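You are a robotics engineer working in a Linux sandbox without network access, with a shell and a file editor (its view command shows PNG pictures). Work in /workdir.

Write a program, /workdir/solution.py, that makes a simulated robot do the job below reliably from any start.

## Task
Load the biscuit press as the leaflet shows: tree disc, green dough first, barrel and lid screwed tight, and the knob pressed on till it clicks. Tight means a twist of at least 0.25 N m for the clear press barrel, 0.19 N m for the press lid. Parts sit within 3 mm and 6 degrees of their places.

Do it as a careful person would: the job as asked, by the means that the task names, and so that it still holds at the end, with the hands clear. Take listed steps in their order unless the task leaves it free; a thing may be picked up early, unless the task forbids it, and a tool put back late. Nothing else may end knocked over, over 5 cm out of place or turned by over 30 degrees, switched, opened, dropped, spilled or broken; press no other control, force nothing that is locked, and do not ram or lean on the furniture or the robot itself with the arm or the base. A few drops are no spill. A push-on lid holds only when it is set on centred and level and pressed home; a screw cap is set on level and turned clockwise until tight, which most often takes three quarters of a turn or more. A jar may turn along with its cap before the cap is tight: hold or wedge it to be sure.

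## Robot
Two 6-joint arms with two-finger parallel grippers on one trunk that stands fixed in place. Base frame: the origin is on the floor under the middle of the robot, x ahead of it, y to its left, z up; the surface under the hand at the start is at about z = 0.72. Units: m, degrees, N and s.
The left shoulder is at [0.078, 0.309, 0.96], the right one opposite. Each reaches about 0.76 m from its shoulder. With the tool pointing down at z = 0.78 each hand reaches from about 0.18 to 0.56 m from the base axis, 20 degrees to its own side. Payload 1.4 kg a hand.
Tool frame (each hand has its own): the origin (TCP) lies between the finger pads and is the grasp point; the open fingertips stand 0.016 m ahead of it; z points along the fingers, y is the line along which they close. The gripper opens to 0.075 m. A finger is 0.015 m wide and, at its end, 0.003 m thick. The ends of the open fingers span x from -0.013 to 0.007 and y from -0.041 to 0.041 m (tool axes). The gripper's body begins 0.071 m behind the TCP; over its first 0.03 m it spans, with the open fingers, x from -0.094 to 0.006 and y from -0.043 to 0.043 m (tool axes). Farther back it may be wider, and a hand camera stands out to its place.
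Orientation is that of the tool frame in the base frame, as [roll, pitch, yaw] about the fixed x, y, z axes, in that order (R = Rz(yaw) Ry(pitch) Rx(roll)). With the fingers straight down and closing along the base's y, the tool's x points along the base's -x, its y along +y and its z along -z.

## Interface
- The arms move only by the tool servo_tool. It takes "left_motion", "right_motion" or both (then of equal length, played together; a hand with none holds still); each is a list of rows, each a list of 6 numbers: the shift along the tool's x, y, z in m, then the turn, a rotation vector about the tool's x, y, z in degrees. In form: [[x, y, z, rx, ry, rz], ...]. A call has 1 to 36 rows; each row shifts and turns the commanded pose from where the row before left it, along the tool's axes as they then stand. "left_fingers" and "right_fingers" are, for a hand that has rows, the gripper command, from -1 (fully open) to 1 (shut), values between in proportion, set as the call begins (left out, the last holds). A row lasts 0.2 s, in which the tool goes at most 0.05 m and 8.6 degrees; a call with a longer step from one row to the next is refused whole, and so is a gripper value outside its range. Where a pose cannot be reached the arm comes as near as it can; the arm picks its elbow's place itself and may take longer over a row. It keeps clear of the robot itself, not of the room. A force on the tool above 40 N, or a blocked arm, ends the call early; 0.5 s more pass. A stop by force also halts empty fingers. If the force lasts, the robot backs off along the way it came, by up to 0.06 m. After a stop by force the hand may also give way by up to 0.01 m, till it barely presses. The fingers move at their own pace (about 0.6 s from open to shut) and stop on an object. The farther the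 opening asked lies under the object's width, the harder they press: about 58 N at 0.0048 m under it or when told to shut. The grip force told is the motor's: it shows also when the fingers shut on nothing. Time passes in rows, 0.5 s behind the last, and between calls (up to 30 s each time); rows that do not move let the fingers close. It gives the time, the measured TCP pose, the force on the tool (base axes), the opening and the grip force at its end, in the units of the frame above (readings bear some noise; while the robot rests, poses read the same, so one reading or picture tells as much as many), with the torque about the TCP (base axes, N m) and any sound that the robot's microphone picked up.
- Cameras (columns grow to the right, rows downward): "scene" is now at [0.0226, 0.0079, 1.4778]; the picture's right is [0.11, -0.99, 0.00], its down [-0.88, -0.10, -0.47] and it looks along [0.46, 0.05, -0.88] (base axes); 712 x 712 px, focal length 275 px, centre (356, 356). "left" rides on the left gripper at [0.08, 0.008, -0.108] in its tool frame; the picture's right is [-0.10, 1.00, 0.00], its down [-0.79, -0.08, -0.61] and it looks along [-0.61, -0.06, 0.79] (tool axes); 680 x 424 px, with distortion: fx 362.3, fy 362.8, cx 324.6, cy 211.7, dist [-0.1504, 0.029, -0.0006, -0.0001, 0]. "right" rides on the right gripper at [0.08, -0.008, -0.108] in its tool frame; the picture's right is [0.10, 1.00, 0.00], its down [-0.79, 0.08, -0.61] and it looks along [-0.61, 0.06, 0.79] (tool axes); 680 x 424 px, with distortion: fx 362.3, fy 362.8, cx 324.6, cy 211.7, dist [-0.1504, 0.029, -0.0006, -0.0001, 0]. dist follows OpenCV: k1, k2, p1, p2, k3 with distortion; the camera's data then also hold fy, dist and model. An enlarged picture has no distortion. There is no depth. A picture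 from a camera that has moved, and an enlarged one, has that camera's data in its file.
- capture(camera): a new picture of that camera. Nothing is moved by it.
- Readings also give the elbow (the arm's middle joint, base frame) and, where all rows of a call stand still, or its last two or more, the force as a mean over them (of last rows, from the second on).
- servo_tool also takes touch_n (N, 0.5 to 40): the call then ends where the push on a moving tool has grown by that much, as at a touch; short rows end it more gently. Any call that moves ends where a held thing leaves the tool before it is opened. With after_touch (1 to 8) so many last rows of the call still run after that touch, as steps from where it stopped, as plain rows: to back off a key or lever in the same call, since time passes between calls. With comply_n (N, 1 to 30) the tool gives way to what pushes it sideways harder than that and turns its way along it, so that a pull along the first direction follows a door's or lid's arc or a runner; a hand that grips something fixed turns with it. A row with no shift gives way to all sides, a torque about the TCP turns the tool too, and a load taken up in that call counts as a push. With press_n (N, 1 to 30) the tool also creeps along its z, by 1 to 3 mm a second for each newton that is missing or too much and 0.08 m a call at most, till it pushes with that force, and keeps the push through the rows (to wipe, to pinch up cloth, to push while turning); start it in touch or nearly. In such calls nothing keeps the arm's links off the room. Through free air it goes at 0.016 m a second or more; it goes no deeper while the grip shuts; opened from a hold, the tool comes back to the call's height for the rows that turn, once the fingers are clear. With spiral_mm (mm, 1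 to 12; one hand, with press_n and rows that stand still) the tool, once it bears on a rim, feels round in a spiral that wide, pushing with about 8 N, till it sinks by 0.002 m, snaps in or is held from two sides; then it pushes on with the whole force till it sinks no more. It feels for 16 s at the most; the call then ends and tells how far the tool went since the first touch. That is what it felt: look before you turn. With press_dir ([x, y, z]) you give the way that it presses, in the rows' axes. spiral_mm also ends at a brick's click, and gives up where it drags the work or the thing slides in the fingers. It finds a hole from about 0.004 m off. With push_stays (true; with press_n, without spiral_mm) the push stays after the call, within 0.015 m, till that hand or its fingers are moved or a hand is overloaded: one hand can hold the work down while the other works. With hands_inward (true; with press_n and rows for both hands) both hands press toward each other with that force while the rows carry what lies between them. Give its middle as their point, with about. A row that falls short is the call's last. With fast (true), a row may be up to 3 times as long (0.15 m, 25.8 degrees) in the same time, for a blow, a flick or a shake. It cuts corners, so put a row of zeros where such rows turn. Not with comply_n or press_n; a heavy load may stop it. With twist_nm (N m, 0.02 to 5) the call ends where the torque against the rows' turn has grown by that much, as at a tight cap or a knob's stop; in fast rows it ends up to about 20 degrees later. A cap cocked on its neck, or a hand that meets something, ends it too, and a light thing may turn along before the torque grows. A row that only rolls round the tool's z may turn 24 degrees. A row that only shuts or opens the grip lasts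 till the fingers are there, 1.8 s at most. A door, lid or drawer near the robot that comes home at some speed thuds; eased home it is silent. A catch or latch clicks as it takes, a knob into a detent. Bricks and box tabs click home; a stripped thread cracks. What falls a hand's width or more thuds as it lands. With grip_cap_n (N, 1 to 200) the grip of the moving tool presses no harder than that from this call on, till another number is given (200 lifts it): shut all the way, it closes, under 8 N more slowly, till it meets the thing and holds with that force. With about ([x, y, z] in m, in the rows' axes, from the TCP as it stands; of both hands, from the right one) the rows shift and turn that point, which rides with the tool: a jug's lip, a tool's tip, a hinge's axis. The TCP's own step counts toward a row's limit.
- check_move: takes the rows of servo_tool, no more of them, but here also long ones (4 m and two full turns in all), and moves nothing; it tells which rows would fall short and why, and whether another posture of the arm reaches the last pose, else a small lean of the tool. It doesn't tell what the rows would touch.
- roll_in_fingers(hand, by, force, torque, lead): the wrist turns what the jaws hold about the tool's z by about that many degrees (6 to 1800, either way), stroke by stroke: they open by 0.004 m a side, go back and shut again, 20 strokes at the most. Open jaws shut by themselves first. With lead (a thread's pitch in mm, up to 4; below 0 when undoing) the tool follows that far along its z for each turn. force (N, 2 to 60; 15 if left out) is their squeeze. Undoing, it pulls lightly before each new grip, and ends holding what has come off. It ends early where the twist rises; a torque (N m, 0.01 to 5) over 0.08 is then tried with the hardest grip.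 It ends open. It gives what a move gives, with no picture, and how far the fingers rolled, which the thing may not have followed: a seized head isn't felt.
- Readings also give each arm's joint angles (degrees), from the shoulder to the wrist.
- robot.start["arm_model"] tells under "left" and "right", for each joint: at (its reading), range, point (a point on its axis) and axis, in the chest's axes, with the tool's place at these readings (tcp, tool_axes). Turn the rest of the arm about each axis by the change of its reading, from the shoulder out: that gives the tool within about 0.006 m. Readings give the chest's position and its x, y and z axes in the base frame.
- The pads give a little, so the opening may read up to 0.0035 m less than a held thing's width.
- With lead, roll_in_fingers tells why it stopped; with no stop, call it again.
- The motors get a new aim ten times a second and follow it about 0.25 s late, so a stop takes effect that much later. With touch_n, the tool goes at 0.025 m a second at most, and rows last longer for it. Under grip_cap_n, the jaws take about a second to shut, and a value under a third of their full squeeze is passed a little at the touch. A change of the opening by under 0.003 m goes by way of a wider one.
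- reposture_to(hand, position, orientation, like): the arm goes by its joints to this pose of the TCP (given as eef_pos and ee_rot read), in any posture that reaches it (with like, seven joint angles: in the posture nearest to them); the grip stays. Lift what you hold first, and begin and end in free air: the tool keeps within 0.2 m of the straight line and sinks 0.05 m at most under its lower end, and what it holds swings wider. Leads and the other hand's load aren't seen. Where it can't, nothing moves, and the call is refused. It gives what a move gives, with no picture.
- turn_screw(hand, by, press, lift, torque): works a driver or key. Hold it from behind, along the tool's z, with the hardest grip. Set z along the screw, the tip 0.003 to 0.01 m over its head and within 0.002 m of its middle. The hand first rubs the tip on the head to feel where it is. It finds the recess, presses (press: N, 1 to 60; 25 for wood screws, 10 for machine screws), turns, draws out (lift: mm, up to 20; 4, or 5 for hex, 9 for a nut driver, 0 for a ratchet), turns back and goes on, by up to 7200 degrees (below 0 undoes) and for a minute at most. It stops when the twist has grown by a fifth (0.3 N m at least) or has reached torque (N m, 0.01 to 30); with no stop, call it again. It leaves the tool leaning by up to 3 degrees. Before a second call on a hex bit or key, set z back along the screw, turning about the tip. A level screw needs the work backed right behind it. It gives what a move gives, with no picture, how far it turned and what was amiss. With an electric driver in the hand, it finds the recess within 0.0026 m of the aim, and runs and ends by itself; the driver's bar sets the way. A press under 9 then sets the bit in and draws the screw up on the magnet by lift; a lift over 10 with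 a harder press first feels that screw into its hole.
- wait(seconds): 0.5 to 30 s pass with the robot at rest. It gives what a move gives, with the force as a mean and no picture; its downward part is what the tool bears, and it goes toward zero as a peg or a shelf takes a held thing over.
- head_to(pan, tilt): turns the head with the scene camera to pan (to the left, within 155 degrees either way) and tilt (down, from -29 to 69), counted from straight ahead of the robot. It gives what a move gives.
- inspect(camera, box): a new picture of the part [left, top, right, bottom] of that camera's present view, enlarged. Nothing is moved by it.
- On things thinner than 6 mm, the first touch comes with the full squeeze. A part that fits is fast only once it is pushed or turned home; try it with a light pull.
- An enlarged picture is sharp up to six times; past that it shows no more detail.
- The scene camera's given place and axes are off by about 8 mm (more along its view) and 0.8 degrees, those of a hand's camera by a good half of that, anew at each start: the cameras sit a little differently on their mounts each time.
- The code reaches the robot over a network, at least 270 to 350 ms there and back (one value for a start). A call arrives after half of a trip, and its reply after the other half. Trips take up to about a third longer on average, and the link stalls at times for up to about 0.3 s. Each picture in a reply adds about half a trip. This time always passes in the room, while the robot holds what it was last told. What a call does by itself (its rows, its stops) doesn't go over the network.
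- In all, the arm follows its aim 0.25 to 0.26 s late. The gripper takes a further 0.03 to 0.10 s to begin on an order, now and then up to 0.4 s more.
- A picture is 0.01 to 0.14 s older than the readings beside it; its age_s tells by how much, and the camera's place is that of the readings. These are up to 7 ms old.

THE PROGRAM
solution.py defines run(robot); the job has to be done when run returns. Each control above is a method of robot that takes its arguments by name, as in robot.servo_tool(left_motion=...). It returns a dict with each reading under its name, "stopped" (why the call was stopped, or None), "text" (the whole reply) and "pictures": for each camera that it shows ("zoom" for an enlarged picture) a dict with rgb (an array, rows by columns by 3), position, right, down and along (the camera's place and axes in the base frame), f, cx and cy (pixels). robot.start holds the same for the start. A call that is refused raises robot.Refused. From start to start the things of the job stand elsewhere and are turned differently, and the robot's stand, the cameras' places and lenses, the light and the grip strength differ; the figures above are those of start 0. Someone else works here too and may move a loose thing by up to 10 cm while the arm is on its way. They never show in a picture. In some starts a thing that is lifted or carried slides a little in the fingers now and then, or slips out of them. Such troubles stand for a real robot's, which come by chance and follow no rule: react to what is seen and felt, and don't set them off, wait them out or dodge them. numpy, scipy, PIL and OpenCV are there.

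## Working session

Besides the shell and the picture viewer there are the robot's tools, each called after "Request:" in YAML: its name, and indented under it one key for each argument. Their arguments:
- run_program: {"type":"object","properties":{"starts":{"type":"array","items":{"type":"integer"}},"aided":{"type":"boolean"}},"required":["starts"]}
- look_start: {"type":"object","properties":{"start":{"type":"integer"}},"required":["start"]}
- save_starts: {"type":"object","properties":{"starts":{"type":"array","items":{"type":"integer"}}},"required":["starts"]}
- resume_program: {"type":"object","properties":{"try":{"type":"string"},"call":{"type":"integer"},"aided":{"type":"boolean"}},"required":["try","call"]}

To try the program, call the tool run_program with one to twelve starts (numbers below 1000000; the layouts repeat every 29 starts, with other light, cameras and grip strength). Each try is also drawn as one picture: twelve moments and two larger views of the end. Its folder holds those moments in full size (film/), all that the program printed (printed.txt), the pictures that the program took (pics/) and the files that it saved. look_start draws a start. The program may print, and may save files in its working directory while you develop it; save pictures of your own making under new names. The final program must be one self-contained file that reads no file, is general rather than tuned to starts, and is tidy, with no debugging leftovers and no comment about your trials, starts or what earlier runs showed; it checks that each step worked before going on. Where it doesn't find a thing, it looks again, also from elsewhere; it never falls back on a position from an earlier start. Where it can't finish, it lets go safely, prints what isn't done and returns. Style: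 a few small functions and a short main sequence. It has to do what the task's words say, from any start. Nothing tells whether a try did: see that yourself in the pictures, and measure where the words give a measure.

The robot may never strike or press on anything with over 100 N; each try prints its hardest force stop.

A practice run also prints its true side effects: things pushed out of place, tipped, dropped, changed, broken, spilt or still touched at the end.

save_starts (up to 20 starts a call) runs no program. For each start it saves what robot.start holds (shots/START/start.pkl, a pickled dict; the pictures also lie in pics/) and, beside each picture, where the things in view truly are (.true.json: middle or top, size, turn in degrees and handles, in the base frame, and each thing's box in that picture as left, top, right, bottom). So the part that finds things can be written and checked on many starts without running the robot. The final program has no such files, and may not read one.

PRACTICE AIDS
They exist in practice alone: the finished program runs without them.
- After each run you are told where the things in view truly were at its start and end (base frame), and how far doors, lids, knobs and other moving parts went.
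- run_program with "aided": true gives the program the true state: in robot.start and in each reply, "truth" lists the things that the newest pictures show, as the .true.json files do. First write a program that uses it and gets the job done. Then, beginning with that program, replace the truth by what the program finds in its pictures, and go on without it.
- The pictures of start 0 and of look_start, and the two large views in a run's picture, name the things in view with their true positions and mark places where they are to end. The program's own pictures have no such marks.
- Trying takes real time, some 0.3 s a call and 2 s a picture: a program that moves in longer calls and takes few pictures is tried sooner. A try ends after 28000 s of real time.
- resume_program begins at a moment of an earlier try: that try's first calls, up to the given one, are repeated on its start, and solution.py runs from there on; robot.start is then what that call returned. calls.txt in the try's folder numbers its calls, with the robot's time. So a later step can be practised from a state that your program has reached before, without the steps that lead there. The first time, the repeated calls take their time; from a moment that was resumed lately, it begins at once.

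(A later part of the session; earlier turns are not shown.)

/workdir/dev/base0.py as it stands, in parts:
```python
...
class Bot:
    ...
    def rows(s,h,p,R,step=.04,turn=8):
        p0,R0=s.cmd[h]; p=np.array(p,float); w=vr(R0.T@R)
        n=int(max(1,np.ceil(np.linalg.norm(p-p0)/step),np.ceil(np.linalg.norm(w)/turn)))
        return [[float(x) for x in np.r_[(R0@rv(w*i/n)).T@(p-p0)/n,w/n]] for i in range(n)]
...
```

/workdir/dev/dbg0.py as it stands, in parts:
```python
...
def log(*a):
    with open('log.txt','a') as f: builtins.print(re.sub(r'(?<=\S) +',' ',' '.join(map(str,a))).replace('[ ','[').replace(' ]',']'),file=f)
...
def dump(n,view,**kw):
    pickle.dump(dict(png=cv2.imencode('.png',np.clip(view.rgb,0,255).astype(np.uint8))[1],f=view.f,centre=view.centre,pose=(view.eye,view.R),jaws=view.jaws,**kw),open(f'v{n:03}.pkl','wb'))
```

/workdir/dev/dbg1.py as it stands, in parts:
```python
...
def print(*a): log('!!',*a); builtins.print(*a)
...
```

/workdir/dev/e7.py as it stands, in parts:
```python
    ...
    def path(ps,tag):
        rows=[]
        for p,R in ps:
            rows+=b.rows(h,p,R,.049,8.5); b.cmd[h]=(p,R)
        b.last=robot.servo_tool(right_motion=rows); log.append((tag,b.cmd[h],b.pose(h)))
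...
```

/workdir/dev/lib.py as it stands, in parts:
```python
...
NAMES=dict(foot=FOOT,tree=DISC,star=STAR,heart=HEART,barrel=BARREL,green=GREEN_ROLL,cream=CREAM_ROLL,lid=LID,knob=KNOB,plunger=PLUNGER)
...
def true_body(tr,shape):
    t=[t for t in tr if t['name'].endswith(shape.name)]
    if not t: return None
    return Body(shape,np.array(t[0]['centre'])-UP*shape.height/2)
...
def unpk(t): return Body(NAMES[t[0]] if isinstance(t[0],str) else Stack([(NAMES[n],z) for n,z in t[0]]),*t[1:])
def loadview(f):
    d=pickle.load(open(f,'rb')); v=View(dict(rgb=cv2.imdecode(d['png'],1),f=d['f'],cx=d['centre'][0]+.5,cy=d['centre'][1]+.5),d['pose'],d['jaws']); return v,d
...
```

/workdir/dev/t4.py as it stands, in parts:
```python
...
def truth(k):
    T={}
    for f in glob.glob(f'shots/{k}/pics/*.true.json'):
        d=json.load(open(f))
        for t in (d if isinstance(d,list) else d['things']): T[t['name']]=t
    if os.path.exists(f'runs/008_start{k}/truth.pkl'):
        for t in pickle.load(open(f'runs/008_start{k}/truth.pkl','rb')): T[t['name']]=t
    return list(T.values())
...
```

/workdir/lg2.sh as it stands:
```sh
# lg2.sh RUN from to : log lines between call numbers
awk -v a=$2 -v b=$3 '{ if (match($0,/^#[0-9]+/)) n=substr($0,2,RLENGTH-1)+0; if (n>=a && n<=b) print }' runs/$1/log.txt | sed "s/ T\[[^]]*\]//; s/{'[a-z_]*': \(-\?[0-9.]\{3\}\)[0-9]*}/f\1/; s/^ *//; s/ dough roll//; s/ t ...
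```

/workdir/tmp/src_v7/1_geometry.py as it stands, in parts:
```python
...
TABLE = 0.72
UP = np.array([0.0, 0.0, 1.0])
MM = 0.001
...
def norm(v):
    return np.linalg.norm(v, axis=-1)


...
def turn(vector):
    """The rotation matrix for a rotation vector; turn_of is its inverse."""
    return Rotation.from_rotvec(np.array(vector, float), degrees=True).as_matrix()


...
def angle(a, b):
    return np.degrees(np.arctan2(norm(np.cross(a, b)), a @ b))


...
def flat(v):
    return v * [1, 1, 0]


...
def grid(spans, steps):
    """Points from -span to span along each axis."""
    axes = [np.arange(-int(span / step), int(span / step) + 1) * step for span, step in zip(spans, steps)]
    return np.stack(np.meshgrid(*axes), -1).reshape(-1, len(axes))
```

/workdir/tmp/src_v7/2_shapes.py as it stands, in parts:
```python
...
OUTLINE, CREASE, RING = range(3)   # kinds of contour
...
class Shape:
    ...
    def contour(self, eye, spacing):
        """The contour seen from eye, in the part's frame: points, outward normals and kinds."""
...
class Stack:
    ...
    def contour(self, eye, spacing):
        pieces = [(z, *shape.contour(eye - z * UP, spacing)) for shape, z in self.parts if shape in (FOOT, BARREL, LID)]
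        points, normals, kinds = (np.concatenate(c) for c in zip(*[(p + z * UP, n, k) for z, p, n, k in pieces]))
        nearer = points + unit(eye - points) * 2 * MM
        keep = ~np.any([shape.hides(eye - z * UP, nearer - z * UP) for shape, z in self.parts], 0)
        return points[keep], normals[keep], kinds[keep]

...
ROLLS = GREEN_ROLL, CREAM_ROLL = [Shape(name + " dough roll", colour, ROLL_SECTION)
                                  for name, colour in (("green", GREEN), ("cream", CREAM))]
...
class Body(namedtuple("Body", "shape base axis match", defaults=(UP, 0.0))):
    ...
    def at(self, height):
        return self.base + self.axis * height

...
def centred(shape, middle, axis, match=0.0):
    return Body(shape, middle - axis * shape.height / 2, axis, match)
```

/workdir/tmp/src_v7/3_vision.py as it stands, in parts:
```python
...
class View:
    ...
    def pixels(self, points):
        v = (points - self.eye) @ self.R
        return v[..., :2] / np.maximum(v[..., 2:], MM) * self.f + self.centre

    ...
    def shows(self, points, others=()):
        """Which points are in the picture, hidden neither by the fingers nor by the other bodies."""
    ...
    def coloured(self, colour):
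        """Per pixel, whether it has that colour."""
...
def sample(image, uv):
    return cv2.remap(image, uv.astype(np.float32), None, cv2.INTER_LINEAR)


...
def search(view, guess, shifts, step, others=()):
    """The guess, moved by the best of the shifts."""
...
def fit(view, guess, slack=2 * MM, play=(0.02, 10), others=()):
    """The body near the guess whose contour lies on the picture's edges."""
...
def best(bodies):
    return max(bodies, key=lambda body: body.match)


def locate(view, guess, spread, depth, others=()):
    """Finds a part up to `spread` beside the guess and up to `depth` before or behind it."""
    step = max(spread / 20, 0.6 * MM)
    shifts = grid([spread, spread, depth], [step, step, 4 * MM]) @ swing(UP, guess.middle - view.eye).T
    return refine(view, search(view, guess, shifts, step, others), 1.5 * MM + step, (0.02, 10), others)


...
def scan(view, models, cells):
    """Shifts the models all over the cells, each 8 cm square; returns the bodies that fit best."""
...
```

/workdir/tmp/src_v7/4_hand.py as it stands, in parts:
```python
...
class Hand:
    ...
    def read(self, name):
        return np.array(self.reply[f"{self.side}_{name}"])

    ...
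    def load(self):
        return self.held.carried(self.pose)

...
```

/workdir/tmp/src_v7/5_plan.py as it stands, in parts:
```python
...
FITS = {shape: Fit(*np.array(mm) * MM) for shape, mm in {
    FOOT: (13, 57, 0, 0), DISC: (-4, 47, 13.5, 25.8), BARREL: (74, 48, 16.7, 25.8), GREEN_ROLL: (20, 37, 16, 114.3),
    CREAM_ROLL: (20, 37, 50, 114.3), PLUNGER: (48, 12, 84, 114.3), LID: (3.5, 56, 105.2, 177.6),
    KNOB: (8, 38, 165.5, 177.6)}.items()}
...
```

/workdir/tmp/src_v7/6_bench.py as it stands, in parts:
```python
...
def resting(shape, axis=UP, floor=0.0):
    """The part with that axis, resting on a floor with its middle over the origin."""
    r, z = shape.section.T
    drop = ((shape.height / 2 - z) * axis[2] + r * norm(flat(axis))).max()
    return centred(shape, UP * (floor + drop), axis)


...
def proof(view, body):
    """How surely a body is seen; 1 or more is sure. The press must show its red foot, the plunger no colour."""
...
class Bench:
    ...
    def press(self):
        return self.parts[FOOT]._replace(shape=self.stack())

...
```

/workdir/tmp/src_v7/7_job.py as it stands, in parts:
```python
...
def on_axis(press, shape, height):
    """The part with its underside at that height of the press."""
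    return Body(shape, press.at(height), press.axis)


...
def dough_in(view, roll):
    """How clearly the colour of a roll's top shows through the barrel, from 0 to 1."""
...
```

View /workdir/tmp/m.png

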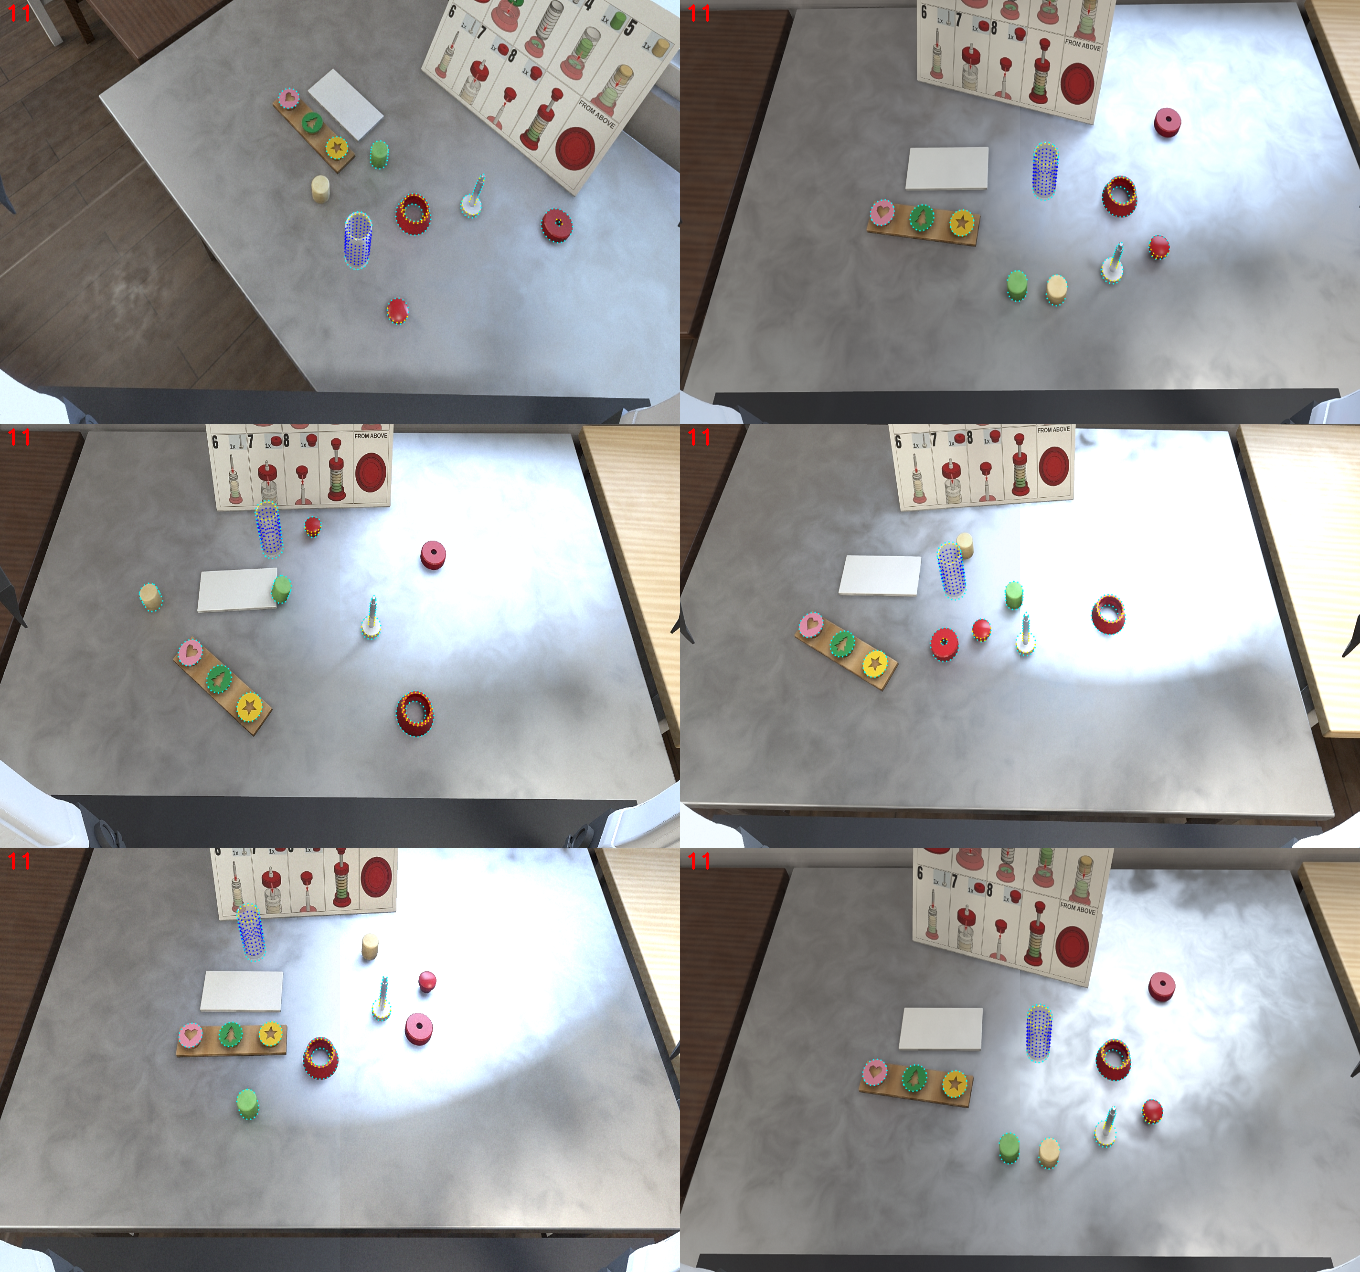

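```bash
cd /workdir && cat dev/dbg0.py | head -70; cat dev/t4.py | head -40
```

```text
import re,builtins,pickle,os
np.set_printoptions(precision=4,suppress=True,linewidth=200)
def log(*a):
    with open('log.txt','a') as f: builtins.print(re.sub(r'(?<=\S) +',' ',' '.join(map(str,a))).replace('[ ','[').replace(' ]',']'),file=f)
SH=dict(foot=FOOT,tree=DISC,star=STAR,heart=HEART,barrel=BARREL,green=GREEN_ROLL,cream=CREAM_ROLL,lid=LID,knob=KNOB,plunger=PLUNGER)
GAP=True
def mm(v): return np.round(np.array(v)*1e3,1)
def rp(L,h): return np.array(L[h+'_eef_pos']),Rotation.from_euler('xyz',L[h+'_ee_rot'],degrees=True).as_matrix()
class Spy:
    def __init__(s,r): s.r=r; s.Refused=r.Refused; s.start=r.start; 'scene' in r.start['pictures'] or r.start['pictures'].update(r.capture(camera='scene')['pictures']); s.truth={}; s.note(r.start,True); s.last=r.start; s.aim={h:rp(r.start,h) for h in ('left','right')}
    def note(s,rep,quiet=False):
        o=''
        for t in rep.get('truth') or []:
            n=[k for k,v in SH.items() if t['name'].endswith(v.name)]; n=n[0] if n else t['name']
            key=(t['centre'],t.get('yaw'),t.get('tilt'))
            if n in s.truth and s.truth[n]!=key: o+=f" |{n} {[round(x*1e3) for x in key[0]]} y{key[1]} t{key[2]}"
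            s.truth[n]=key
        return o
    def true(s,shape):
        n=[k for k,v in SH.items() if v is shape][0]
        return Body(shape,np.array(s.truth[n][0])-UP*shape.height/2)
    def __getattr__(s,name):
        def call(**kw):
            L=getattr(s.r,name)(**kw); n=s.r._n-1; s.n=n; o=s.note(L)
            h=kw.get('hand') or ('left' if 'left_motion' in kw else 'right' if 'right_motion' in kw else None)
            if name=='check_move':
                if 'short' in L['text'] or n<12: log(f'#{n}',L['text'][:200])
            elif h:
                s.last=L
                for row in kw.get(h+'_motion',[]): s.aim[h]=chain(s.aim[h],(np.array(row[:3]),turn(row[3:])))
                sg=1 if h=='left' else -1; gap=f"gap{mm(s.aim[h][0]-L[h+'_eef_pos'])}{(joints(sg,*s.aim[h])-joints(sg,*rp(L,h))).round(1)}" if GAP else ''
                pickle.dump((n,h,s.aim[h],{k:v for k,v in L.items() if k not in('pictures','text')}),open('replies.pkl','ab'))
                extra=[l for l in L['text'].split('\n') if l and not l.startswith(('left_','right_','left joints','right joints','chest','head pan','time_s'))]
                opt={k:v for k,v in kw.items() if not k.endswith('_motion') and k!='hand'}
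                log(f"#{n} t{L['time_s']} {h[0]} {mm(L[h+'_eef_pos'])} {gap} F{np.round(L[h+'_force']).astype(int)} T{L[h+'_wrist_torque']} w{mm(L[h+'_gripper_width'])} g{L[h+'_grasp_force']:.0f}",name if name!='servo_tool' else '',opt or '',*extra,o)
            elif o: log(f'#{n}',name,o)
            return L
        return call
def draw(view,bodies,scale=1):
    im=np.clip(view.rgb,0,255).astype(np.uint8)[...,::-1].copy()
    if scale!=1: im=cv2.resize(im,None,fx=scale,fy=scale,interpolation=cv2.INTER_CUBIC)
    for b in bodies:
        P,N,K=b.contour(view.eye,max(7*view.pitch(b.middle)/scale,MM)); ok=view.shows(P,[o for o in bodies if o is not b])
        for (u,v),k,o in zip((view.pixels(P)+.5)*scale-.5,K,ok):
            if o: cv2.circle(im,(int(u*16),int(v*16)),12,[(255,255,0),(0,255,255),(255,0,0)][k],-1,cv2.LINE_AA,4)
    return im
def sb(b): return f"{b.shape.name.replace('press ','')} {mm(b.base)} a{turn_of(swing(UP,b.axis))[:2].round(1)} m{b.match:.2f}"
def pk(b): return ([k for k,v in SH.items() if v is b.shape][0],b.base,b.axis,b.match)
def dump(n,view,**kw):
    pickle.dump(dict(png=cv2.imencode('.png',np.clip(view.rgb,0,255).astype(np.uint8))[1],f=view.f,centre=view.centre,pose=(view.eye,view.R),jaws=view.jaws,**kw),open(f'v{n:03}.pkl','wb'))
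exec(open('/workdir/dev/lib.py').read())
import json
class FR:
    def __init__(s,k): s.start=pickle.load(open(f'shots/{k}/start.pkl','rb'))
    def capture(s,camera): return s.start
def truth(k):
    T={}
    for f in glob.glob(f'shots/{k}/pics/*.true.json'):
        d=json.load(open(f))
        for t in (d if isinstance(d,list) else d['things']): T[t['name']]=t
    if os.path.exists(f'runs/008_start{k}/truth.pkl'):
        for t in pickle.load(open(f'runs/008_start{k}/truth.pkl','rb')): T[t['name']]=t
    return list(T.values())
if __name__=='__main__':
  for k in range(19):
    r=FR(k); hands=[Hand(r,s) for s in ('left','right')]; T=truth(k); B={s:true_body(T,s) for s in NAMES.values()}; B={s:b for s,b in B.items() if b}
    o=''; t0=time.time()
    for s in FITS:
        if s not in B: o+=' --'; continue
        part=B.pop(s); posts=np.concatenate([posts_of(b) for b in B.values()]+[np.zeros((0,4))])
        res=[(approach(h,gripped(s,l),part,s.height-FITS[s].tips+.018,part.base,posts),h,l) for h in hands for l in range(0,61,5)]
        (sc,pose),h,l=max(res,key=lambda x:x[0][0]-abs(x[2]-15)/8); p,R=pose_for(gripped(s,l),part,pose[1])
        ap,ab=clearance(p[None],R[None],hand_hull(opening(s)),posts)
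        o+=f" | {s.name.replace('press ','').replace('plunger k','k')[:3]} {h.side[0]}{l} c{ap[0]*1e3:.0f} f{leeway(joints(h.sign,p,R)):.0f}"
    print(k,o,[t['centre'][:2] for t in T if 'board' in t['name']],round(time.time()-t0,1))
```

```bash
cd /workdir && cat > dev/t72.py <<'E'
# builds tmp/firsts.pkl: first panoramas with all ten parts located (truth-guided)
exec(open('/workdir/dev/t4.py').read().split("if __name")[0])
import re
seen={}
for d in sorted(glob.glob('/workdir/runs/0[3-9]*_start*')):
    if not os.path.exists(d+'/log.txt'): continue
    txt=open(d+'/log.txt').read()
    L=re.findall(r'survey@(\d+)',txt)
    if L and int(L[0])<14 and os.path.exists(f'{d}/v{int(L[0]):03}.pkl') and not d.split('/')[-1].startswith(('041','055','054')): seen[int(d.split('start')[1])]=(d,int(L[0]))
out=[]
for k in sorted(seen):
    d,n=seen[k]; f=f'{d}/v{n:03}.pkl'; v,r=loadview(f); T=truth(k%29)
    P={}
    for x in r['rec']: b=unpk(x['found']); P[b.shape]=b
    E=[p.middle-true_body(T,s).middle for s,p in P.items() if true_body(T,s)]; m=np.median(E,0)
    o=''
    for nme,s in NAMES.items():
        t=true_body(T,s)
        if t and (s not in P or norm(P[s].middle-t.middle-m)>.02):
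            c=s.colour; s.colour=None
            P[s]=locate(v,t._replace(base=t.base+m),.012,.002); s.colour=c; o+=f' {nme}:{P[s].match:.2f}'
    if o: print(k,o)
    out.append((k,f,{n:(n,P[s].base,P[s].axis,P[s].match) for n,s in NAMES.items() if s in P}))
pickle.dump(out,open('tmp/firsts.pkl','wb')); print(len(out))
E
python3 dev/t72.py
cat > dev/t73.py <<'E'
exec(open('/workdir/dev/lib.py').read())
D=pickle.load(open('tmp/firsts.pkl','rb')); rows={n:[] for n in NAMES}; crops={n:[] for n in NAMES}
for k,f,P in D:
    v,_=loadview(f); hsv=cv2.cvtColor(cv2.GaussianBlur(v.rgb,(0,0),.8),cv2.COLOR_RGB2HSV)
    for n in ('foot','tree','green','cream','lid','knob','star','heart'):
        if n not in P: continue
        b=unpk(P[n]); pts,nr,kd=b.contour(v.eye,MM); uv=np.round(v.pixels((pts-nr*2.5*MM)[kd==OUTLINE])).astype(int)
        x=hsv[uv[:,1].clip(0,711),uv[:,0].clip(0,v.size[0]-1)].copy(); c=b.shape.colour; x[:,0]=(x[:,0]-c[0]+180)%360-180+c[0]
        share=v.coloured(c)[uv[:,1].clip(0,711),uv[:,0].clip(0,v.size[0]-1)].mean()
        rows[n].append((share,k,*np.percentile(x[:,0],[10,50,90]),*np.percentile(x[:,1],[10,50,90]),*np.percentile(x[:,2],[10,90])))
for n,r in rows.items():
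    if not r: continue
    r=np.array(sorted(r)); print(n,NAMES[n].colour); print(r[:7].round(2)); print('min',r.min(0).round(2)); print('med',np.median(r,0).round(2)); print('max',r.max(0).round(2))
E
python3 dev/t73.py
```

```text
1  foot:0.25 tree:0.61 barrel:0.03 green:0.32 cream:0.30 lid:0.28 knob:0.16 plunger:0.13
16  barrel:0.63 cream:0.98
62  tree:1.00 cream:0.97
66  lid:0.96
87  lid:0.96
96  cream:0.90
132  foot:0.40 tree:0.54 barrel:0.08
147  cream:0.91 lid:0.96 knob:0.87
149  lid:0.97
182  lid:0.96
93
foot (0, 16, 0.42, 1)
[[   0.      1.   -146.67 -144.28 -142.      0.07    0.12    0.15  161.34  226.33]
 [   0.    132.   -153.86 -143.88 -138.3     0.05    0.09    0.12  202.54  252.25]
 [   0.51   96.    -22.49  -13.88   -5.3     0.3     0.43    0.68   99.47  236.77]
 [   0.81  182.    -11.01   -8.17   -4.03    0.39    0.56    0.78   79.24  178.8 ]
 [   0.92   39.    -13.82   -9.29   -4.17    0.44    0.55    0.77   82.8   185.89]
 [   0.93  128.     -7.47   -5.02   -2.59    0.47    0.61    0.74   81.97  163.91]
 [   0.94  147.    -13.61   -8.5    -3.11    0.49    0.61    0.75   88.51  190.19]]
min [   0.      0.   -153.86 -144.28 -142.      0.05    0.09    0.12   61.72  130.04]
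med [  0.99  91.    -4.47  -2.54  -1.21   0.55   0.67   0.78  82.63 167.79]
max [  1.   189.    -1.59  -0.83   1.86   0.63   0.75   0.81 202.54 252.25]
tree (120, 45, 0.22, 1)
[[  0.     1.    31.55  32.62  34.36   0.41   0.44   0.49 122.85 176.01]
 [  0.   132.    32.38  32.99  34.27   0.42   0.44   0.49 153.01 203.92]
 [  1.     0.   131.26 133.31 134.5    0.51   0.56   0.57 145.5  153.36]
 [  1.     2.   126.52 128.65 130.43   0.52   0.55   0.57 117.42 124.12]
 [  1.     3.   129.15 131.08 132.56   0.52   0.56   0.58 114.09 125.66]
 [  1.     4.   129.13 132.89 133.65   0.53   0.56   0.58 127.9  133.35]
 [  1.     5.   129.93 132.57 134.48   0.53   0.56   0.58 105.04 112.45]]
min [  0.     0.    31.55  32.62  34.27   0.41   0.44   0.49  97.52 105.31]
med [  1.    91.   130.01 132.57 133.66   0.53   0.56   0.58 125.18 133.18]
max [  1.   189.   137.43 140.11 141.11   0.59   0.61   0.61 157.94 203.92]
star (46, 14, 0.55, 1)
[[  1.     0.    48.74  49.05  49.63   0.69   0.71   0.72 230.76 236.15]
 [  1.     1.    47.68  48.21  48.54   0.71   0.74   0.75 221.81 228.22]
 [  1.     2.    44.31  44.67  44.96   0.74   0.77   0.78 183.66 188.12]
 [  1.     3.    45.28  45.74  46.17   0.73   0.75   0.77 183.19 191.29]
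 [  1.     4.    46.53  46.8   47.12   0.73   0.75   0.77 201.76 206.83]
 [  1.     5.    46.13  46.66  47.06   0.71   0.74   0.75 170.73 179.59]
 [  1.     6.    44.55  44.98  45.67   0.77   0.79   0.8  162.62 172.24]]
min [  1.     0.    44.31  44.67  44.96   0.66   0.68   0.7  154.41 165.81]
med [  1.    91.    46.12  46.63  46.89   0.72   0.75   0.76 201.81 207.26]
max [  1.   189.    54.18  55.07  56.15   0.77   0.79   0.8  242.91 244.67]
heart (338, 22, 0.2, 0.62)
[[  1.     0.   341.28 342.62 343.53   0.33   0.33   0.34 221.92 226.94]
 [  1.     1.   341.96 342.64 343.47   0.34   0.34   0.35 208.27 213.49]
 [  1.     2.   348.89 349.54 350.35   0.36   0.37   0.37 194.51 199.6 ]
 [  1.     3.   345.   345.84 348.16   0.34   0.35   0.36 188.67 194.83]
 [  1.     4.   343.71 344.2  344.73   0.34   0.35   0.36 195.28 201.55]
 [  1.     5.   342.85 344.44 346.52   0.35   0.36   0.37 167.85 173.38]
 [  1.     6.   349.89 350.97 351.59   0.37   0.38   0.39 168.02 178.29]]
min [  1.     0.   330.76 333.04 334.77   0.31   0.32   0.32 151.78 166.82]
med [  1.    91.   344.8  345.49 346.48   0.35   0.35   0.36 194.04 200.42]
max [  1.   189.   349.89 350.97 351.59   0.38   0.38   0.39 234.38 241.14]
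green (120, 45, 0.22, 1)
[[  0.     1.   216.2  218.03 220.51   0.05   0.07   0.09 143.74 168.77]
 [  0.99  69.    96.62 105.15 113.73   0.29   0.36   0.44  90.42 189.5 ]
 [  1.     0.    95.82  99.09 108.53   0.32   0.41   0.45 104.15 201.2 ]
 [  1.     2.    94.64  97.43  99.12   0.41   0.43   0.46  94.4  163.36]
 [  1.     3.    97.76 102.11 106.4    0.34   0.38   0.43  91.82 170.69]
 [  1.     4.    98.36 101.39 105.58   0.38   0.41   0.45  94.49 177.75]
 [  1.     5.    95.7  106.92 115.29   0.33   0.38   0.5   58.88 161.24]]
min [  0.     0.    87.24  96.4   99.12   0.05   0.07   0.09  58.88 132.21]
med [  1.    91.    97.43 101.13 105.92   0.37   0.4    0.45  90.59 170.69]
max [  1.   189.   216.2  218.03 220.51   0.42   0.45   0.51 143.74 252.06]
cream (41, 13, 0.2, 0.68)
[[   0.      1.   -136.41 -118.91    2.43    0.01    0.01    0.02  124.61  133.5 ]
 [   0.32   16.     42.5    53.67   62.42    0.14    0.18    0.34   87.03  210.24]
 [   0.37   96.     35.71   47.38   66.17    0.08    0.18    0.34  128.71  245.53]
 [   0.43   62.     41.04   51.49   69.5     0.08    0.19    0.34  116.31  211.25]
 [   0.45  155.     38.84   53.69   69.78    0.09    0.13    0.39  112.02  241.21]
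 [   0.46  147.     33.52   38.98   59.99    0.08    0.18    0.29  126.57  254.8 ]
 [   0.63  152.     34.6    43.03   57.67    0.1     0.3     0.43  128.43  221.7 ]]
min [   0.      0.   -136.41 -118.91    2.43    0.01    0.01    0.02   44.37  133.5 ]
med [  1.    91.    39.71  42.5   45.57   0.24   0.29   0.37 116.47 207.67]
max [  1.   189.    44.03  53.69  69.78   0.33   0.36   0.48 177.76 254.8 ]
lid (0, 16, 0.42, 1)
[[   0.      1.   -144.85 -142.54 -139.74    0.06    0.08    0.1   159.17  180.02]
 [   0.14  147.    -32.33  -25.98  -15.17    0.29    0.35    0.66   82.25  244.78]
 [   0.3   149.    -34.88  -25.21   -8.22    0.34    0.41    0.77   68.21  202.8 ]
 [   0.37   66.    -22.3   -18.33  -11.48    0.38    0.45    0.78   74.73  200.28]
 [   0.43  182.    -15.98  -12.6   -11.22    0.38    0.44    0.72   77.93  210.79]
 [   0.47   87.    -20.35  -16.64   -8.98    0.39    0.43    0.78   82.62  217.55]
 [   0.84  145.    -12.44  -11.17   -8.37    0.41    0.46    0.7    74.1   237.13]]
min [   0.      0.   -144.85 -142.54 -139.74    0.06    0.08    0.1    64.03  137.66]
med [  1.    91.    -5.05  -3.84  -1.36   0.59   0.64   0.74  83.13 176.3 ]
max [  1.   189.    -1.84  -1.11   1.45   0.68   0.76   0.8  159.17 244.78]
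knob (0, 16, 0.42, 1)
[[   0.      1.   -155.92 -151.35 -146.93    0.04    0.05    0.06  175.76  183.72]
 [   0.22  147.    -32.51  -22.19  -13.61    0.35    0.48    0.59   89.27  242.67]
 [   0.72   31.    -20.91   -8.74   -6.12    0.37    0.66    0.75   80.43  190.65]
 [   0.75  132.    -50.68   -2.15   -0.16    0.13    0.64    0.74  157.25  227.64]
 [   0.75   15.    -23.28   -7.85   -5.87    0.34    0.63    0.71   72.53  164.39]
 [   0.77   66.    -22.84   -2.95   -1.79    0.34    0.71    0.79   91.1   201.69]
 [   0.78  152.    -36.17   -5.04   -2.48    0.07    0.64    0.76   97.51  252.86]]
min [   0.      0.   -155.92 -151.35 -146.93    0.04    0.05    0.06   72.11  138.41]
med [  0.9   91.   -11.12  -2.13  -0.71   0.42   0.67   0.74  97.51 185.54]
max [  1.   189.    -3.76  -0.38   1.1    0.58   0.72   0.8  192.54 252.86]
```

```bash
cd /workdir && sh lg2.sh 057_start152 500 530 200 | grep -v '^#' | head -40; cat > dev/t74.py <<'E'
# dataset of views of the press with 0, 1, 2 rolls in it
exec(open('/workdir/dev/lib.py').read())
import re
out=[]
for d in sorted(glob.glob('/workdir/runs/0[3-9]*_start*')):
    if not os.path.exists(d+'/log.txt') or os.path.basename(d)<'038': continue
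    n=0; z={'green':0,'cream':0}; pos={}; last=None; step=''; lastsee=None
    for l in open(d+'/log.txt'):
        for nm,x,y,zz in re.findall(r'\|(\w+) \[(-?\d+), (-?\d+), (-?\d+)\]',l): pos[nm]=np.array([x,y,zz],float)
        m=re.search(r'see@(\d+) press',l)
        if m: lastsee=int(m.group(1))
        if 'DOUGH' in l or ('SEAT' in l and re.search(r' (16|17|20|21)\.\d?\] tilt',l) and 'DOUGH' not in last):
            inside=lambda k: k in pos and 'barrel' in pos and norm(pos[k][:2]-pos['barrel'][:2])<8
            if os.path.exists(f'{d}/v{lastsee:03}.pkl'): out.append((f'{d}/v{lastsee:03}.pkl',inside('green')+0+inside('cream'),'DOUGH' in l))
        last=l
pickle.dump(out,open('tmp/dough.pkl','wb'))
from collections import Counter; print(Counter((o[1],o[2]) for o in out))
E
python3 dev/t74.py
```

```text
see@501 cream [409.7 122.6 714.1] a[-6.4 1.6] m0.56 d [-5.7 13.1 -4.9]
see@501 cream [409.6 125.2 710.8] a[-5.5 6.8] m0.51 d [-0.1 2.5 -3.3]
drift [39.4 2.4 -1.] -> [33.6 18. -9.2] offs [0. -0. -0. -3.5 0.6 3.8]
GRIP r 35 s52
see@505 cream [403.3 119.4 705.7] a[1.2 0.4] m0.61 d [-6.3 -5.8 -5.2]
== put_in 
see@515 cream [396. -311.8 868.8] a[-8.7 8.4] m0.63 d [3.9 6. 17.2]
see@515 foot [416.1 -173. 724.9] a[0. 0.3] m0.39 d [2. -28.9 14.3]
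see@515 press [418. -163.6 718.2] a[-0.2 0.2] m0.40 d [1.9 9.5 -6.7]
drift [35.6 19.6 -9.4] -> [39.6 0.2 -1.8] offs [0. -0. -0. -3.5 0.6 3.8]
see@518 cream [406. -168.2 850.9] a[3.5 0.1] m0.54 d [-12.4 -4.6 -5.2]
!! the cream is not seen between the fingers
survey@525 plunger148 lid145 knob0 star0!![15.6 447.8 -112.8] heart0!![-49.4 491.8 -135.8] foot154
== put_in 
see@528 cream [403. -330.4 850.9] a[2.2 0.4] m0.55 d [-8.2 10.3 -13.1]
!! the cream is not seen between the fingers
survey@531 plunger0 lid144 knob123 star0!![-26.4 452.8 -130.8] heart0!![-0.4 445.8 -151.8] foot151
== put_in 
Counter({(0, False): 276, (np.int64(2), True): 53, (np.int64(1), True): 49, (0, True): 1})
```

```bash
cd /workdir && cat > dev/t75.py <<'E'
# matches at first sight and close look during fetch
import glob,re,os,pickle,numpy as np
from collections import defaultdict
A=defaultdict(list); B=defaultdict(list)
for d in sorted(glob.glob('/workdir/runs/0[4-9]*_start*')):
    if not os.path.exists(d+'/log.txt'): continue
    st=0
    for l in open(d+'/log.txt'):
        if '== fetch' in l: st=1; first=None
        elif '!!' in l and 'survey' not in l or '==' in l: st=0
        m=re.search(r'see@(\d+) (\w+)( \w+)?.* m([\d.]+)',l)
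        if m and st==1: first=m
        if 'drift' in l and st==1 and first: A[first.group(2)+(first.group(3) or '')].append((float(first.group(4)),os.path.basename(d),int(first.group(1)))); st=2
        elif m and st==2: B[m.group(2)+(m.group(3) or '')].append((float(m.group(4)),os.path.basename(d),int(m.group(1)))); st=0
for X in A,B:
    for k,v in X.items(): print(k,len(v),np.median([x[0] for x in v]),[f'{a} {b.replace("_start",":")}@{c}' for a,b,c in sorted(v)[:7]])
    print()
pickle.dump((dict(A),dict(B)),open('/workdir/tmp/fetchviews.pkl','wb'))
E
python3 dev/t75.py
cat > dev/t76.py <<'E'
exec(open('/workdir/dev/lib.py').read())
D=pickle.load(open('tmp/dough.pkl','rb')); rows=[]
rng=np.random.default_rng(0)
for f,n,dough in D:
    if not dough and rng.random()>.3: continue
    v,r=loadview(f); press=[unpk(x['found']) for x in r['rec'] if not isinstance(x['found'][0],str)][-1]
    cols=[]
    disc = grid([0.016, 0.016, 0], [MM, MM, 1]); disc=disc[norm(disc)<.016]
    for h in (.050,.084,.112):
        pts=press.at(h)+disc; c=sample(v.rgb,v.pixels(pts)[None])[0][v.shows(pts)]
        cols.append(c.mean(0) if len(c) else np.full(3,np.nan))
    ring=turn(np.arange(360)[:,None]*UP)@[.022,0,0]; pts=press.at(.114)+ring; c=sample(v.rgb,v.pixels(pts)[None])[0][v.shows(pts)]; cols.append(np.median(c,0))
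    ms=[]
    for s in ROLLS:
        part=on_axis(press,s,FITS[s].seat); ms.append(fit(v,part,2*MM,(2*MM,1),[press]).match)
    rows.append((f,n,np.array(cols),ms,angle(v.eye-press.at(.1),UP)))
pickle.dump(rows,open('tmp/dough2.pkl','wb'))
E
python3 dev/t76.py
```

```text
lid 70 0.82 ['0.53 042:31@395', '0.63 041:1@22', '0.64 041:1@45', '0.65 043:44@253', '0.75 041:1@192', '0.77 046:72@338', '0.78 049:118@407']
plunger knob 62 0.97 ['0.53 043:38@262', '0.77 043:38@272', '0.87 041:1@343', '0.9 043:44@377', '0.9 043:44@451', '0.91 042:0@514', '0.92 041:1@353']
foot 112 0.9 ['0.83 046:66@14', '0.83 048:103@14', '0.84 056:150@16', '0.84 056:151@15', '0.85 057:185@16', '0.86 046:58@14', '0.86 046:60@30']
tree disc 102 0.97 ['0.5 043:35@58', '0.66 043:44@79', '0.68 043:46@40', '0.78 048:101@131', '0.8 045:36@63', '0.81 047:91@39', '0.83 047:95@42']
barrel 177 0.77 ['0.47 056:155@456', '0.49 056:155@495', '0.5 056:155@254', '0.51 056:155@422', '0.55 056:155@191', '0.58 056:146@174', '0.58 056:151@103']
green dough 65 0.95 ['0.73 057:157@213', '0.84 042:0@247', '0.84 042:18@262', '0.85 049:134@272', '0.88 049:125@237', '0.9 042:17@244', '0.9 047:89@242']
cream dough 87 0.94 ['0.51 057:152@501', '0.53 057:152@581', '0.56 057:152@557', '0.62 057:152@636', '0.64 057:152@659', '0.65 057:152@681', '0.66 057:152@701']
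plunger 100 0.89 ['0.56 046:60@418', '0.67 045:36@151', '0.68 045:41@180', '0.7 045:38@143', '0.72 043:35@265', '0.75 045:33@194', '0.76 045:35@171']

lid 67 0.82 ['0.64 041:1@25', '0.67 043:44@256', '0.72 042:15@396', '0.74 043:41@240', '0.75 043:44@141', '0.76 057:157@365', '0.77 042:17@366']
plunger knob 59 0.99 ['0.75 043:38@277', '0.93 041:1@358', '0.95 043:44@380', '0.95 043:44@432', '0.95 043:44@455', '0.96 043:44@405', '0.97 042:0@518']
foot 112 0.94 ['0.07 049:128@18', '0.1 046:60@33', '0.18 056:155@19', '0.19 044:36@17', '0.23 047:93@17', '0.26 057:182@20', '0.27 042:17@19']
tree disc 101 1.0 ['0.62 043:35@61', '0.67 048:101@136', '0.85 047:91@44', '0.92 056:145@48', '0.93 045:38@88', '0.97 042:0@42', '0.97 045:39@89']
barrel 174 0.83 ['0.48 043:44@300', '0.55 056:155@427', '0.61 056:146@178', '0.63 056:155@501', '0.63 056:155@571', '0.64 056:155@152', '0.64 056:155@226']
green dough 64 0.93 ['0.15 046:64@197', '0.79 057:157@217', '0.81 042:18@265', '0.83 042:12@236', '0.84 049:121@223', '0.87 043:36@272', '0.88 043:41@262']
cream dough 81 0.94 ['0.32 057:152@589', '0.59 057:152@642', '0.61 057:152@505', '0.73 057:152@665', '0.73 057:152@706', '0.77 057:152@685', '0.78 057:152@563']
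plunger 100 0.89 ['0.58 046:60@403', '0.62 045:36@154', '0.67 045:36@201', '0.68 046:60@423', '0.69 045:36@182', '0.74 045:33@197', '0.76 043:39@258']
```

```bash
cd /workdir && cat > dev/t77.py <<'E'
exec(open('/workdir/dev/lib.py').read())
A,B=pickle.load(open('tmp/fetchviews.pkl','rb'))
def feats(v,b):
    core=v.pixels(b.middle+grid([8*MM,8*MM,8*MM],[2*MM]*3)); c=sample(v.rgb,core[None])[0].mean(0)
    return c[1]/c[0],c[2]/c[0],c[0]/np.median(v.rgb),proof(v,b),b.match
T,F=[],[]
for m,d,n in A['cream dough']+B['cream dough']:
    v,r=loadview(f'runs/{d}/v{n:03}.pkl'); b=unpk(r['rec'][-1]['found'])
    (F if d=='057_start152' and n>400 else T).append(feats(v,b))
for X in T,F: print(len(X)); print(np.percentile(X,[0,3,10,50,90,97,100],0).round(2))
T,F=[],[]
for k,f,P in pickle.load(open('tmp/firsts.pkl','rb')):
    if k in(1,132): continue
    v,_=loadview(f); T.append(feats(v,unpk(P['cream'])))
    # peg: last survey of that run
    d=os.path.dirname(f); import re; L=re.findall(r'survey@(\d+)(.*)',open(d+'/log.txt').read()); L=[int(a) for a,b in L if 'tree' not in b]
    if L and L[0]>20:
        v,_=loadview(f'{d}/v{L[0]:03}.pkl'); b=best(scan(v,[resting(CREAM_ROLL)],[flat(P['tree'][1])+UP*TABLE])+[centred(CREAM_ROLL,P['tree'][1],UP)]); F.append(feats(v,b))
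for X in T,F: print(len(X)); print(np.percentile(X,[0,3,10,50,90,97,100],0).round(2))
E
python3 dev/t77.py
cat > dev/t78.py <<'E'
import pickle,numpy as np
np.set_printoptions(precision=3,suppress=True,linewidth=170)
R=pickle.load(open('/workdir/tmp/dough2.pkl','rb'))
for n in 0,1,2:
    X=[]
    for f,k,c,ms,a in R:
        if k!=n: continue
        g,cr=c[0]/c[3],c[1]/c[3]
        X.append((1-(g[0]+g[2])/2/g[1],1-g[0]/g[1],1-cr[2]/cr[0],1-cr[1]/cr[0],1-c[1][2]/c[1][0],*ms,a))
    print(n,len(X)); print(np.nanpercentile(X,[0,3,10,50,90,97,100],0))
E
python3 dev/t78.py
```

```text
153
[[0.84 0.55 0.76 1.23 0.74]
 [0.85 0.58 0.91 1.27 0.85]
 [0.87 0.62 0.98 1.34 0.89]
 [0.91 0.68 1.21 1.5  0.94]
 [0.93 0.73 1.46 1.58 0.99]
 [0.94 0.75 1.56 1.61 1.  ]
 [0.96 0.77 1.67 1.63 1.  ]]
15
[[0.88 0.5  1.05 0.33 0.32]
 [0.88 0.51 1.06 0.54 0.4 ]
 [0.89 0.52 1.08 0.86 0.52]
 [0.94 0.57 1.3  1.19 0.64]
 [1.   0.68 1.38 1.34 0.78]
 [1.02 0.7  1.42 1.36 0.8 ]
 [1.02 0.71 1.44 1.37 0.81]]
91
[[0.88 0.62 1.1  1.04 0.79]
 [0.89 0.64 1.15 1.26 0.87]
 [0.9  0.66 1.24 1.41 0.93]
 [0.92 0.69 1.44 1.67 1.4 ]
 [0.95 0.76 1.59 1.83 1.52]
 [0.97 0.79 1.67 1.88 1.54]
 [0.99 0.85 1.78 1.91 1.59]]
79
[[0.78 0.52 1.05 0.32 0.  ]
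 [0.79 0.54 1.1  0.35 0.  ]
 [0.8  0.54 1.13 0.39 0.  ]
 [0.81 0.57 1.21 0.52 0.  ]
 [0.83 0.6  1.29 0.64 0.  ]
 [0.83 0.62 1.36 0.67 0.  ]
 [0.86 0.67 1.37 0.7  0.  ]]
0 73
[[-0.039 -0.098 -0.073 -0.088 -0.199  0.     0.262 16.66 ]
 [-0.016 -0.079 -0.041 -0.039 -0.186  0.338  0.297 22.889]
 [-0.011 -0.05  -0.034 -0.019 -0.143  0.362  0.359 24.717]
 [ 0.004  0.     0.009  0.003 -0.045  0.443  0.429 34.611]
 [ 0.027  0.032  0.049  0.023  0.028  0.531  0.534 48.169]
 [ 0.053  0.047  0.062  0.034  0.04   0.562  0.556 50.015]
 [ 0.14   0.153  0.198  0.056  0.16   0.602  1.    51.228]]
1 49
[[ 0.034  0.014 -0.093 -0.112 -0.165  0.     0.    23.648]
 [ 0.055  0.02  -0.002 -0.089 -0.139  0.     0.    25.574]
 [ 0.092  0.031  0.01  -0.021 -0.06   0.     0.    36.12 ]
 [ 0.126  0.063  0.059  0.019  0.02   0.     0.591 45.542]
 [ 0.163  0.117  0.116  0.053  0.053  0.     0.858 64.989]
 [ 0.172  0.138  0.144  0.067  0.065  0.809  0.886 68.608]
 [ 0.177  0.155  0.149  0.07   0.092  1.     0.947 69.873]]
2 53
[[-0.032 -0.192  0.066  0.026 -0.034  0.     0.    16.056]
 [-0.027 -0.157  0.089  0.037  0.017  0.     0.    24.452]
 [-0.019 -0.134  0.124  0.041  0.049  0.     0.    25.032]
 [ 0.006 -0.085  0.193  0.063  0.173  0.     0.909 43.974]
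 [ 0.029 -0.043  0.242  0.085  0.216  0.167  1.    67.953]
 [ 0.034 -0.022  0.275  0.095  0.229  0.257  1.    69.842]
 [ 0.038 -0.017  0.308  0.119  0.26   0.467  1.    70.969]]
```

```bash
cd /workdir && cat > dev/t79.py <<'E'
exec(open('/workdir/dev/lib.py').read())
R=pickle.load(open('/workdir/tmp/dough2.pkl','rb')); X={0:[],1:[],2:[]}
def contrast(view,roll):
    points,normals,kinds=roll.contour(view.eye,MM)
    top=(kinds==OUTLINE)&((points-roll.middle)@roll.axis>0.012)&view.shows(points)
    if top.sum()<5: return np.zeros(3)
    steps=np.arange(2,6)[:,None,None]*MM*normals[top]
    inner,outer=(np.log(sample(view.rgb,view.pixels(points[top]+s*steps)).mean(0)+10) for s in(-1,1))
    d=inner-outer
    return np.median(d-d.mean(1,keepdims=True),0)
for f,n,*_,a in R:
    v,r=loadview(f); press=[unpk(x['found']) for x in r['rec'] if not isinstance(x['found'][0],str)][-1]
    G,C=(on_axis(press,s,FITS[s].seat) for s in ROLLS)
    g,c=contrast(v,G),contrast(v,C)
    X[n].append((g[1]-(g[0]+g[2])/2,g[1]-g[0],c[0]-c[2],c[0]-c[1],dough_in(v,G),dough_in(v,C),a,f))
for n in X:
    print(n); print(np.percentile([x[:-1] for x in X[n]],[0,3,10,50,90,97,100],0).round(3))
s=lambda x:(np.round(x[:-1],3),x[-1][14:])
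for x in sorted(X[1],key=lambda x:x[0])[:4]+sorted(X[0],key=lambda x:-x[0])[:3]: print(*s(x))
for x in sorted(X[2],key=lambda x:x[2])[:4]+sorted(X[1],key=lambda x:-x[2])[:3]: print(*s(x))
E
python3 dev/t79.py
```

```text
0
[[-0.027 -0.063 -0.029 -0.017  0.     0.    16.66 ]
 [-0.022 -0.056 -0.017 -0.009  0.     0.    22.889]
 [-0.017 -0.038 -0.013 -0.007  0.     0.    24.717]
 [-0.009 -0.005  0.     0.     0.     0.    34.611]
 [ 0.014  0.018  0.017  0.007  0.184  0.14  48.169]
 [ 0.03   0.061  0.034  0.016  0.389  0.205 50.015]
 [ 0.081  0.113  0.174  0.046  1.     0.837 51.228]]
1
[[ 0.056  0.064 -0.052 -0.02   0.112  0.    23.648]
 [ 0.089  0.077 -0.027 -0.016  0.375  0.    25.574]
 [ 0.107  0.09  -0.003 -0.002  0.754  0.    36.12 ]
 [ 0.144  0.111  0.004  0.     0.974  0.063 45.542]
 [ 0.186  0.161  0.02   0.007  1.     0.275 64.989]
 [ 0.323  0.253  0.03   0.01   1.     0.342 68.608]
 [ 0.367  0.288  0.042  0.018  1.     0.481 69.873]]
2
[[-0.01  -0.044  0.096  0.022  0.     0.    16.056]
 [-0.008 -0.041  0.105  0.029  0.     0.    24.452]
 [-0.005 -0.032  0.127  0.032  0.     0.016 25.032]
 [ 0.004 -0.009  0.18   0.047  0.034  0.908 43.974]
 [ 0.012  0.003  0.276  0.082  0.239  1.    67.953]
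 [ 0.013  0.007  0.366  0.098  0.383  1.    69.842]
 [ 0.017  0.01   0.412  0.108  0.418  1.    70.969]]
[ 0.056  0.076 -0.026 -0.018  0.112  0.    53.178] 049_start62/v285.pkl
[ 0.086  0.09  -0.027 -0.012  0.381  0.    53.106] 049_start120/v261.pkl
[ 0.093  0.064  0.    -0.001  0.607  0.265 67.955] 057_start158/v297.pkl
[ 0.101  0.125 -0.052 -0.02   0.371  0.    51.928] 057_start149/v312.pkl
[ 0.081  0.113  0.003  0.003  1.     0.    16.66 ] 057_start189/v118.pkl
[ 0.06   0.087  0.001  0.001  0.882  0.    20.221] 042_start15/v113.pkl
[ 0.031  0.066 -0.017 -0.008  0.     0.    48.567] 046_start59/v143.pkl
[-0.009 -0.036  0.096  0.022  0.     0.51  66.957] 046_start64/v295.pkl
[ 0.004  0.005  0.099  0.038  0.     0.204 70.969] 046_start60/v362.pkl
[-0.008 -0.021  0.109  0.035  0.     0.08  64.709] 046_start72/v290.pkl
[ 0.009 -0.005  0.112  0.031  0.     0.669 61.649] 049_start123/v309.pkl
[ 0.173  0.121  0.042  0.018  1.     0.272 60.393] 057_start185/v244.pkl
[ 0.161  0.151  0.034  0.009  1.     0.481 49.108] 057_start184/v250.pkl
[ 0.194  0.163  0.025  0.006  1.     0.353 60.097] 046_start69/v301.pkl
```

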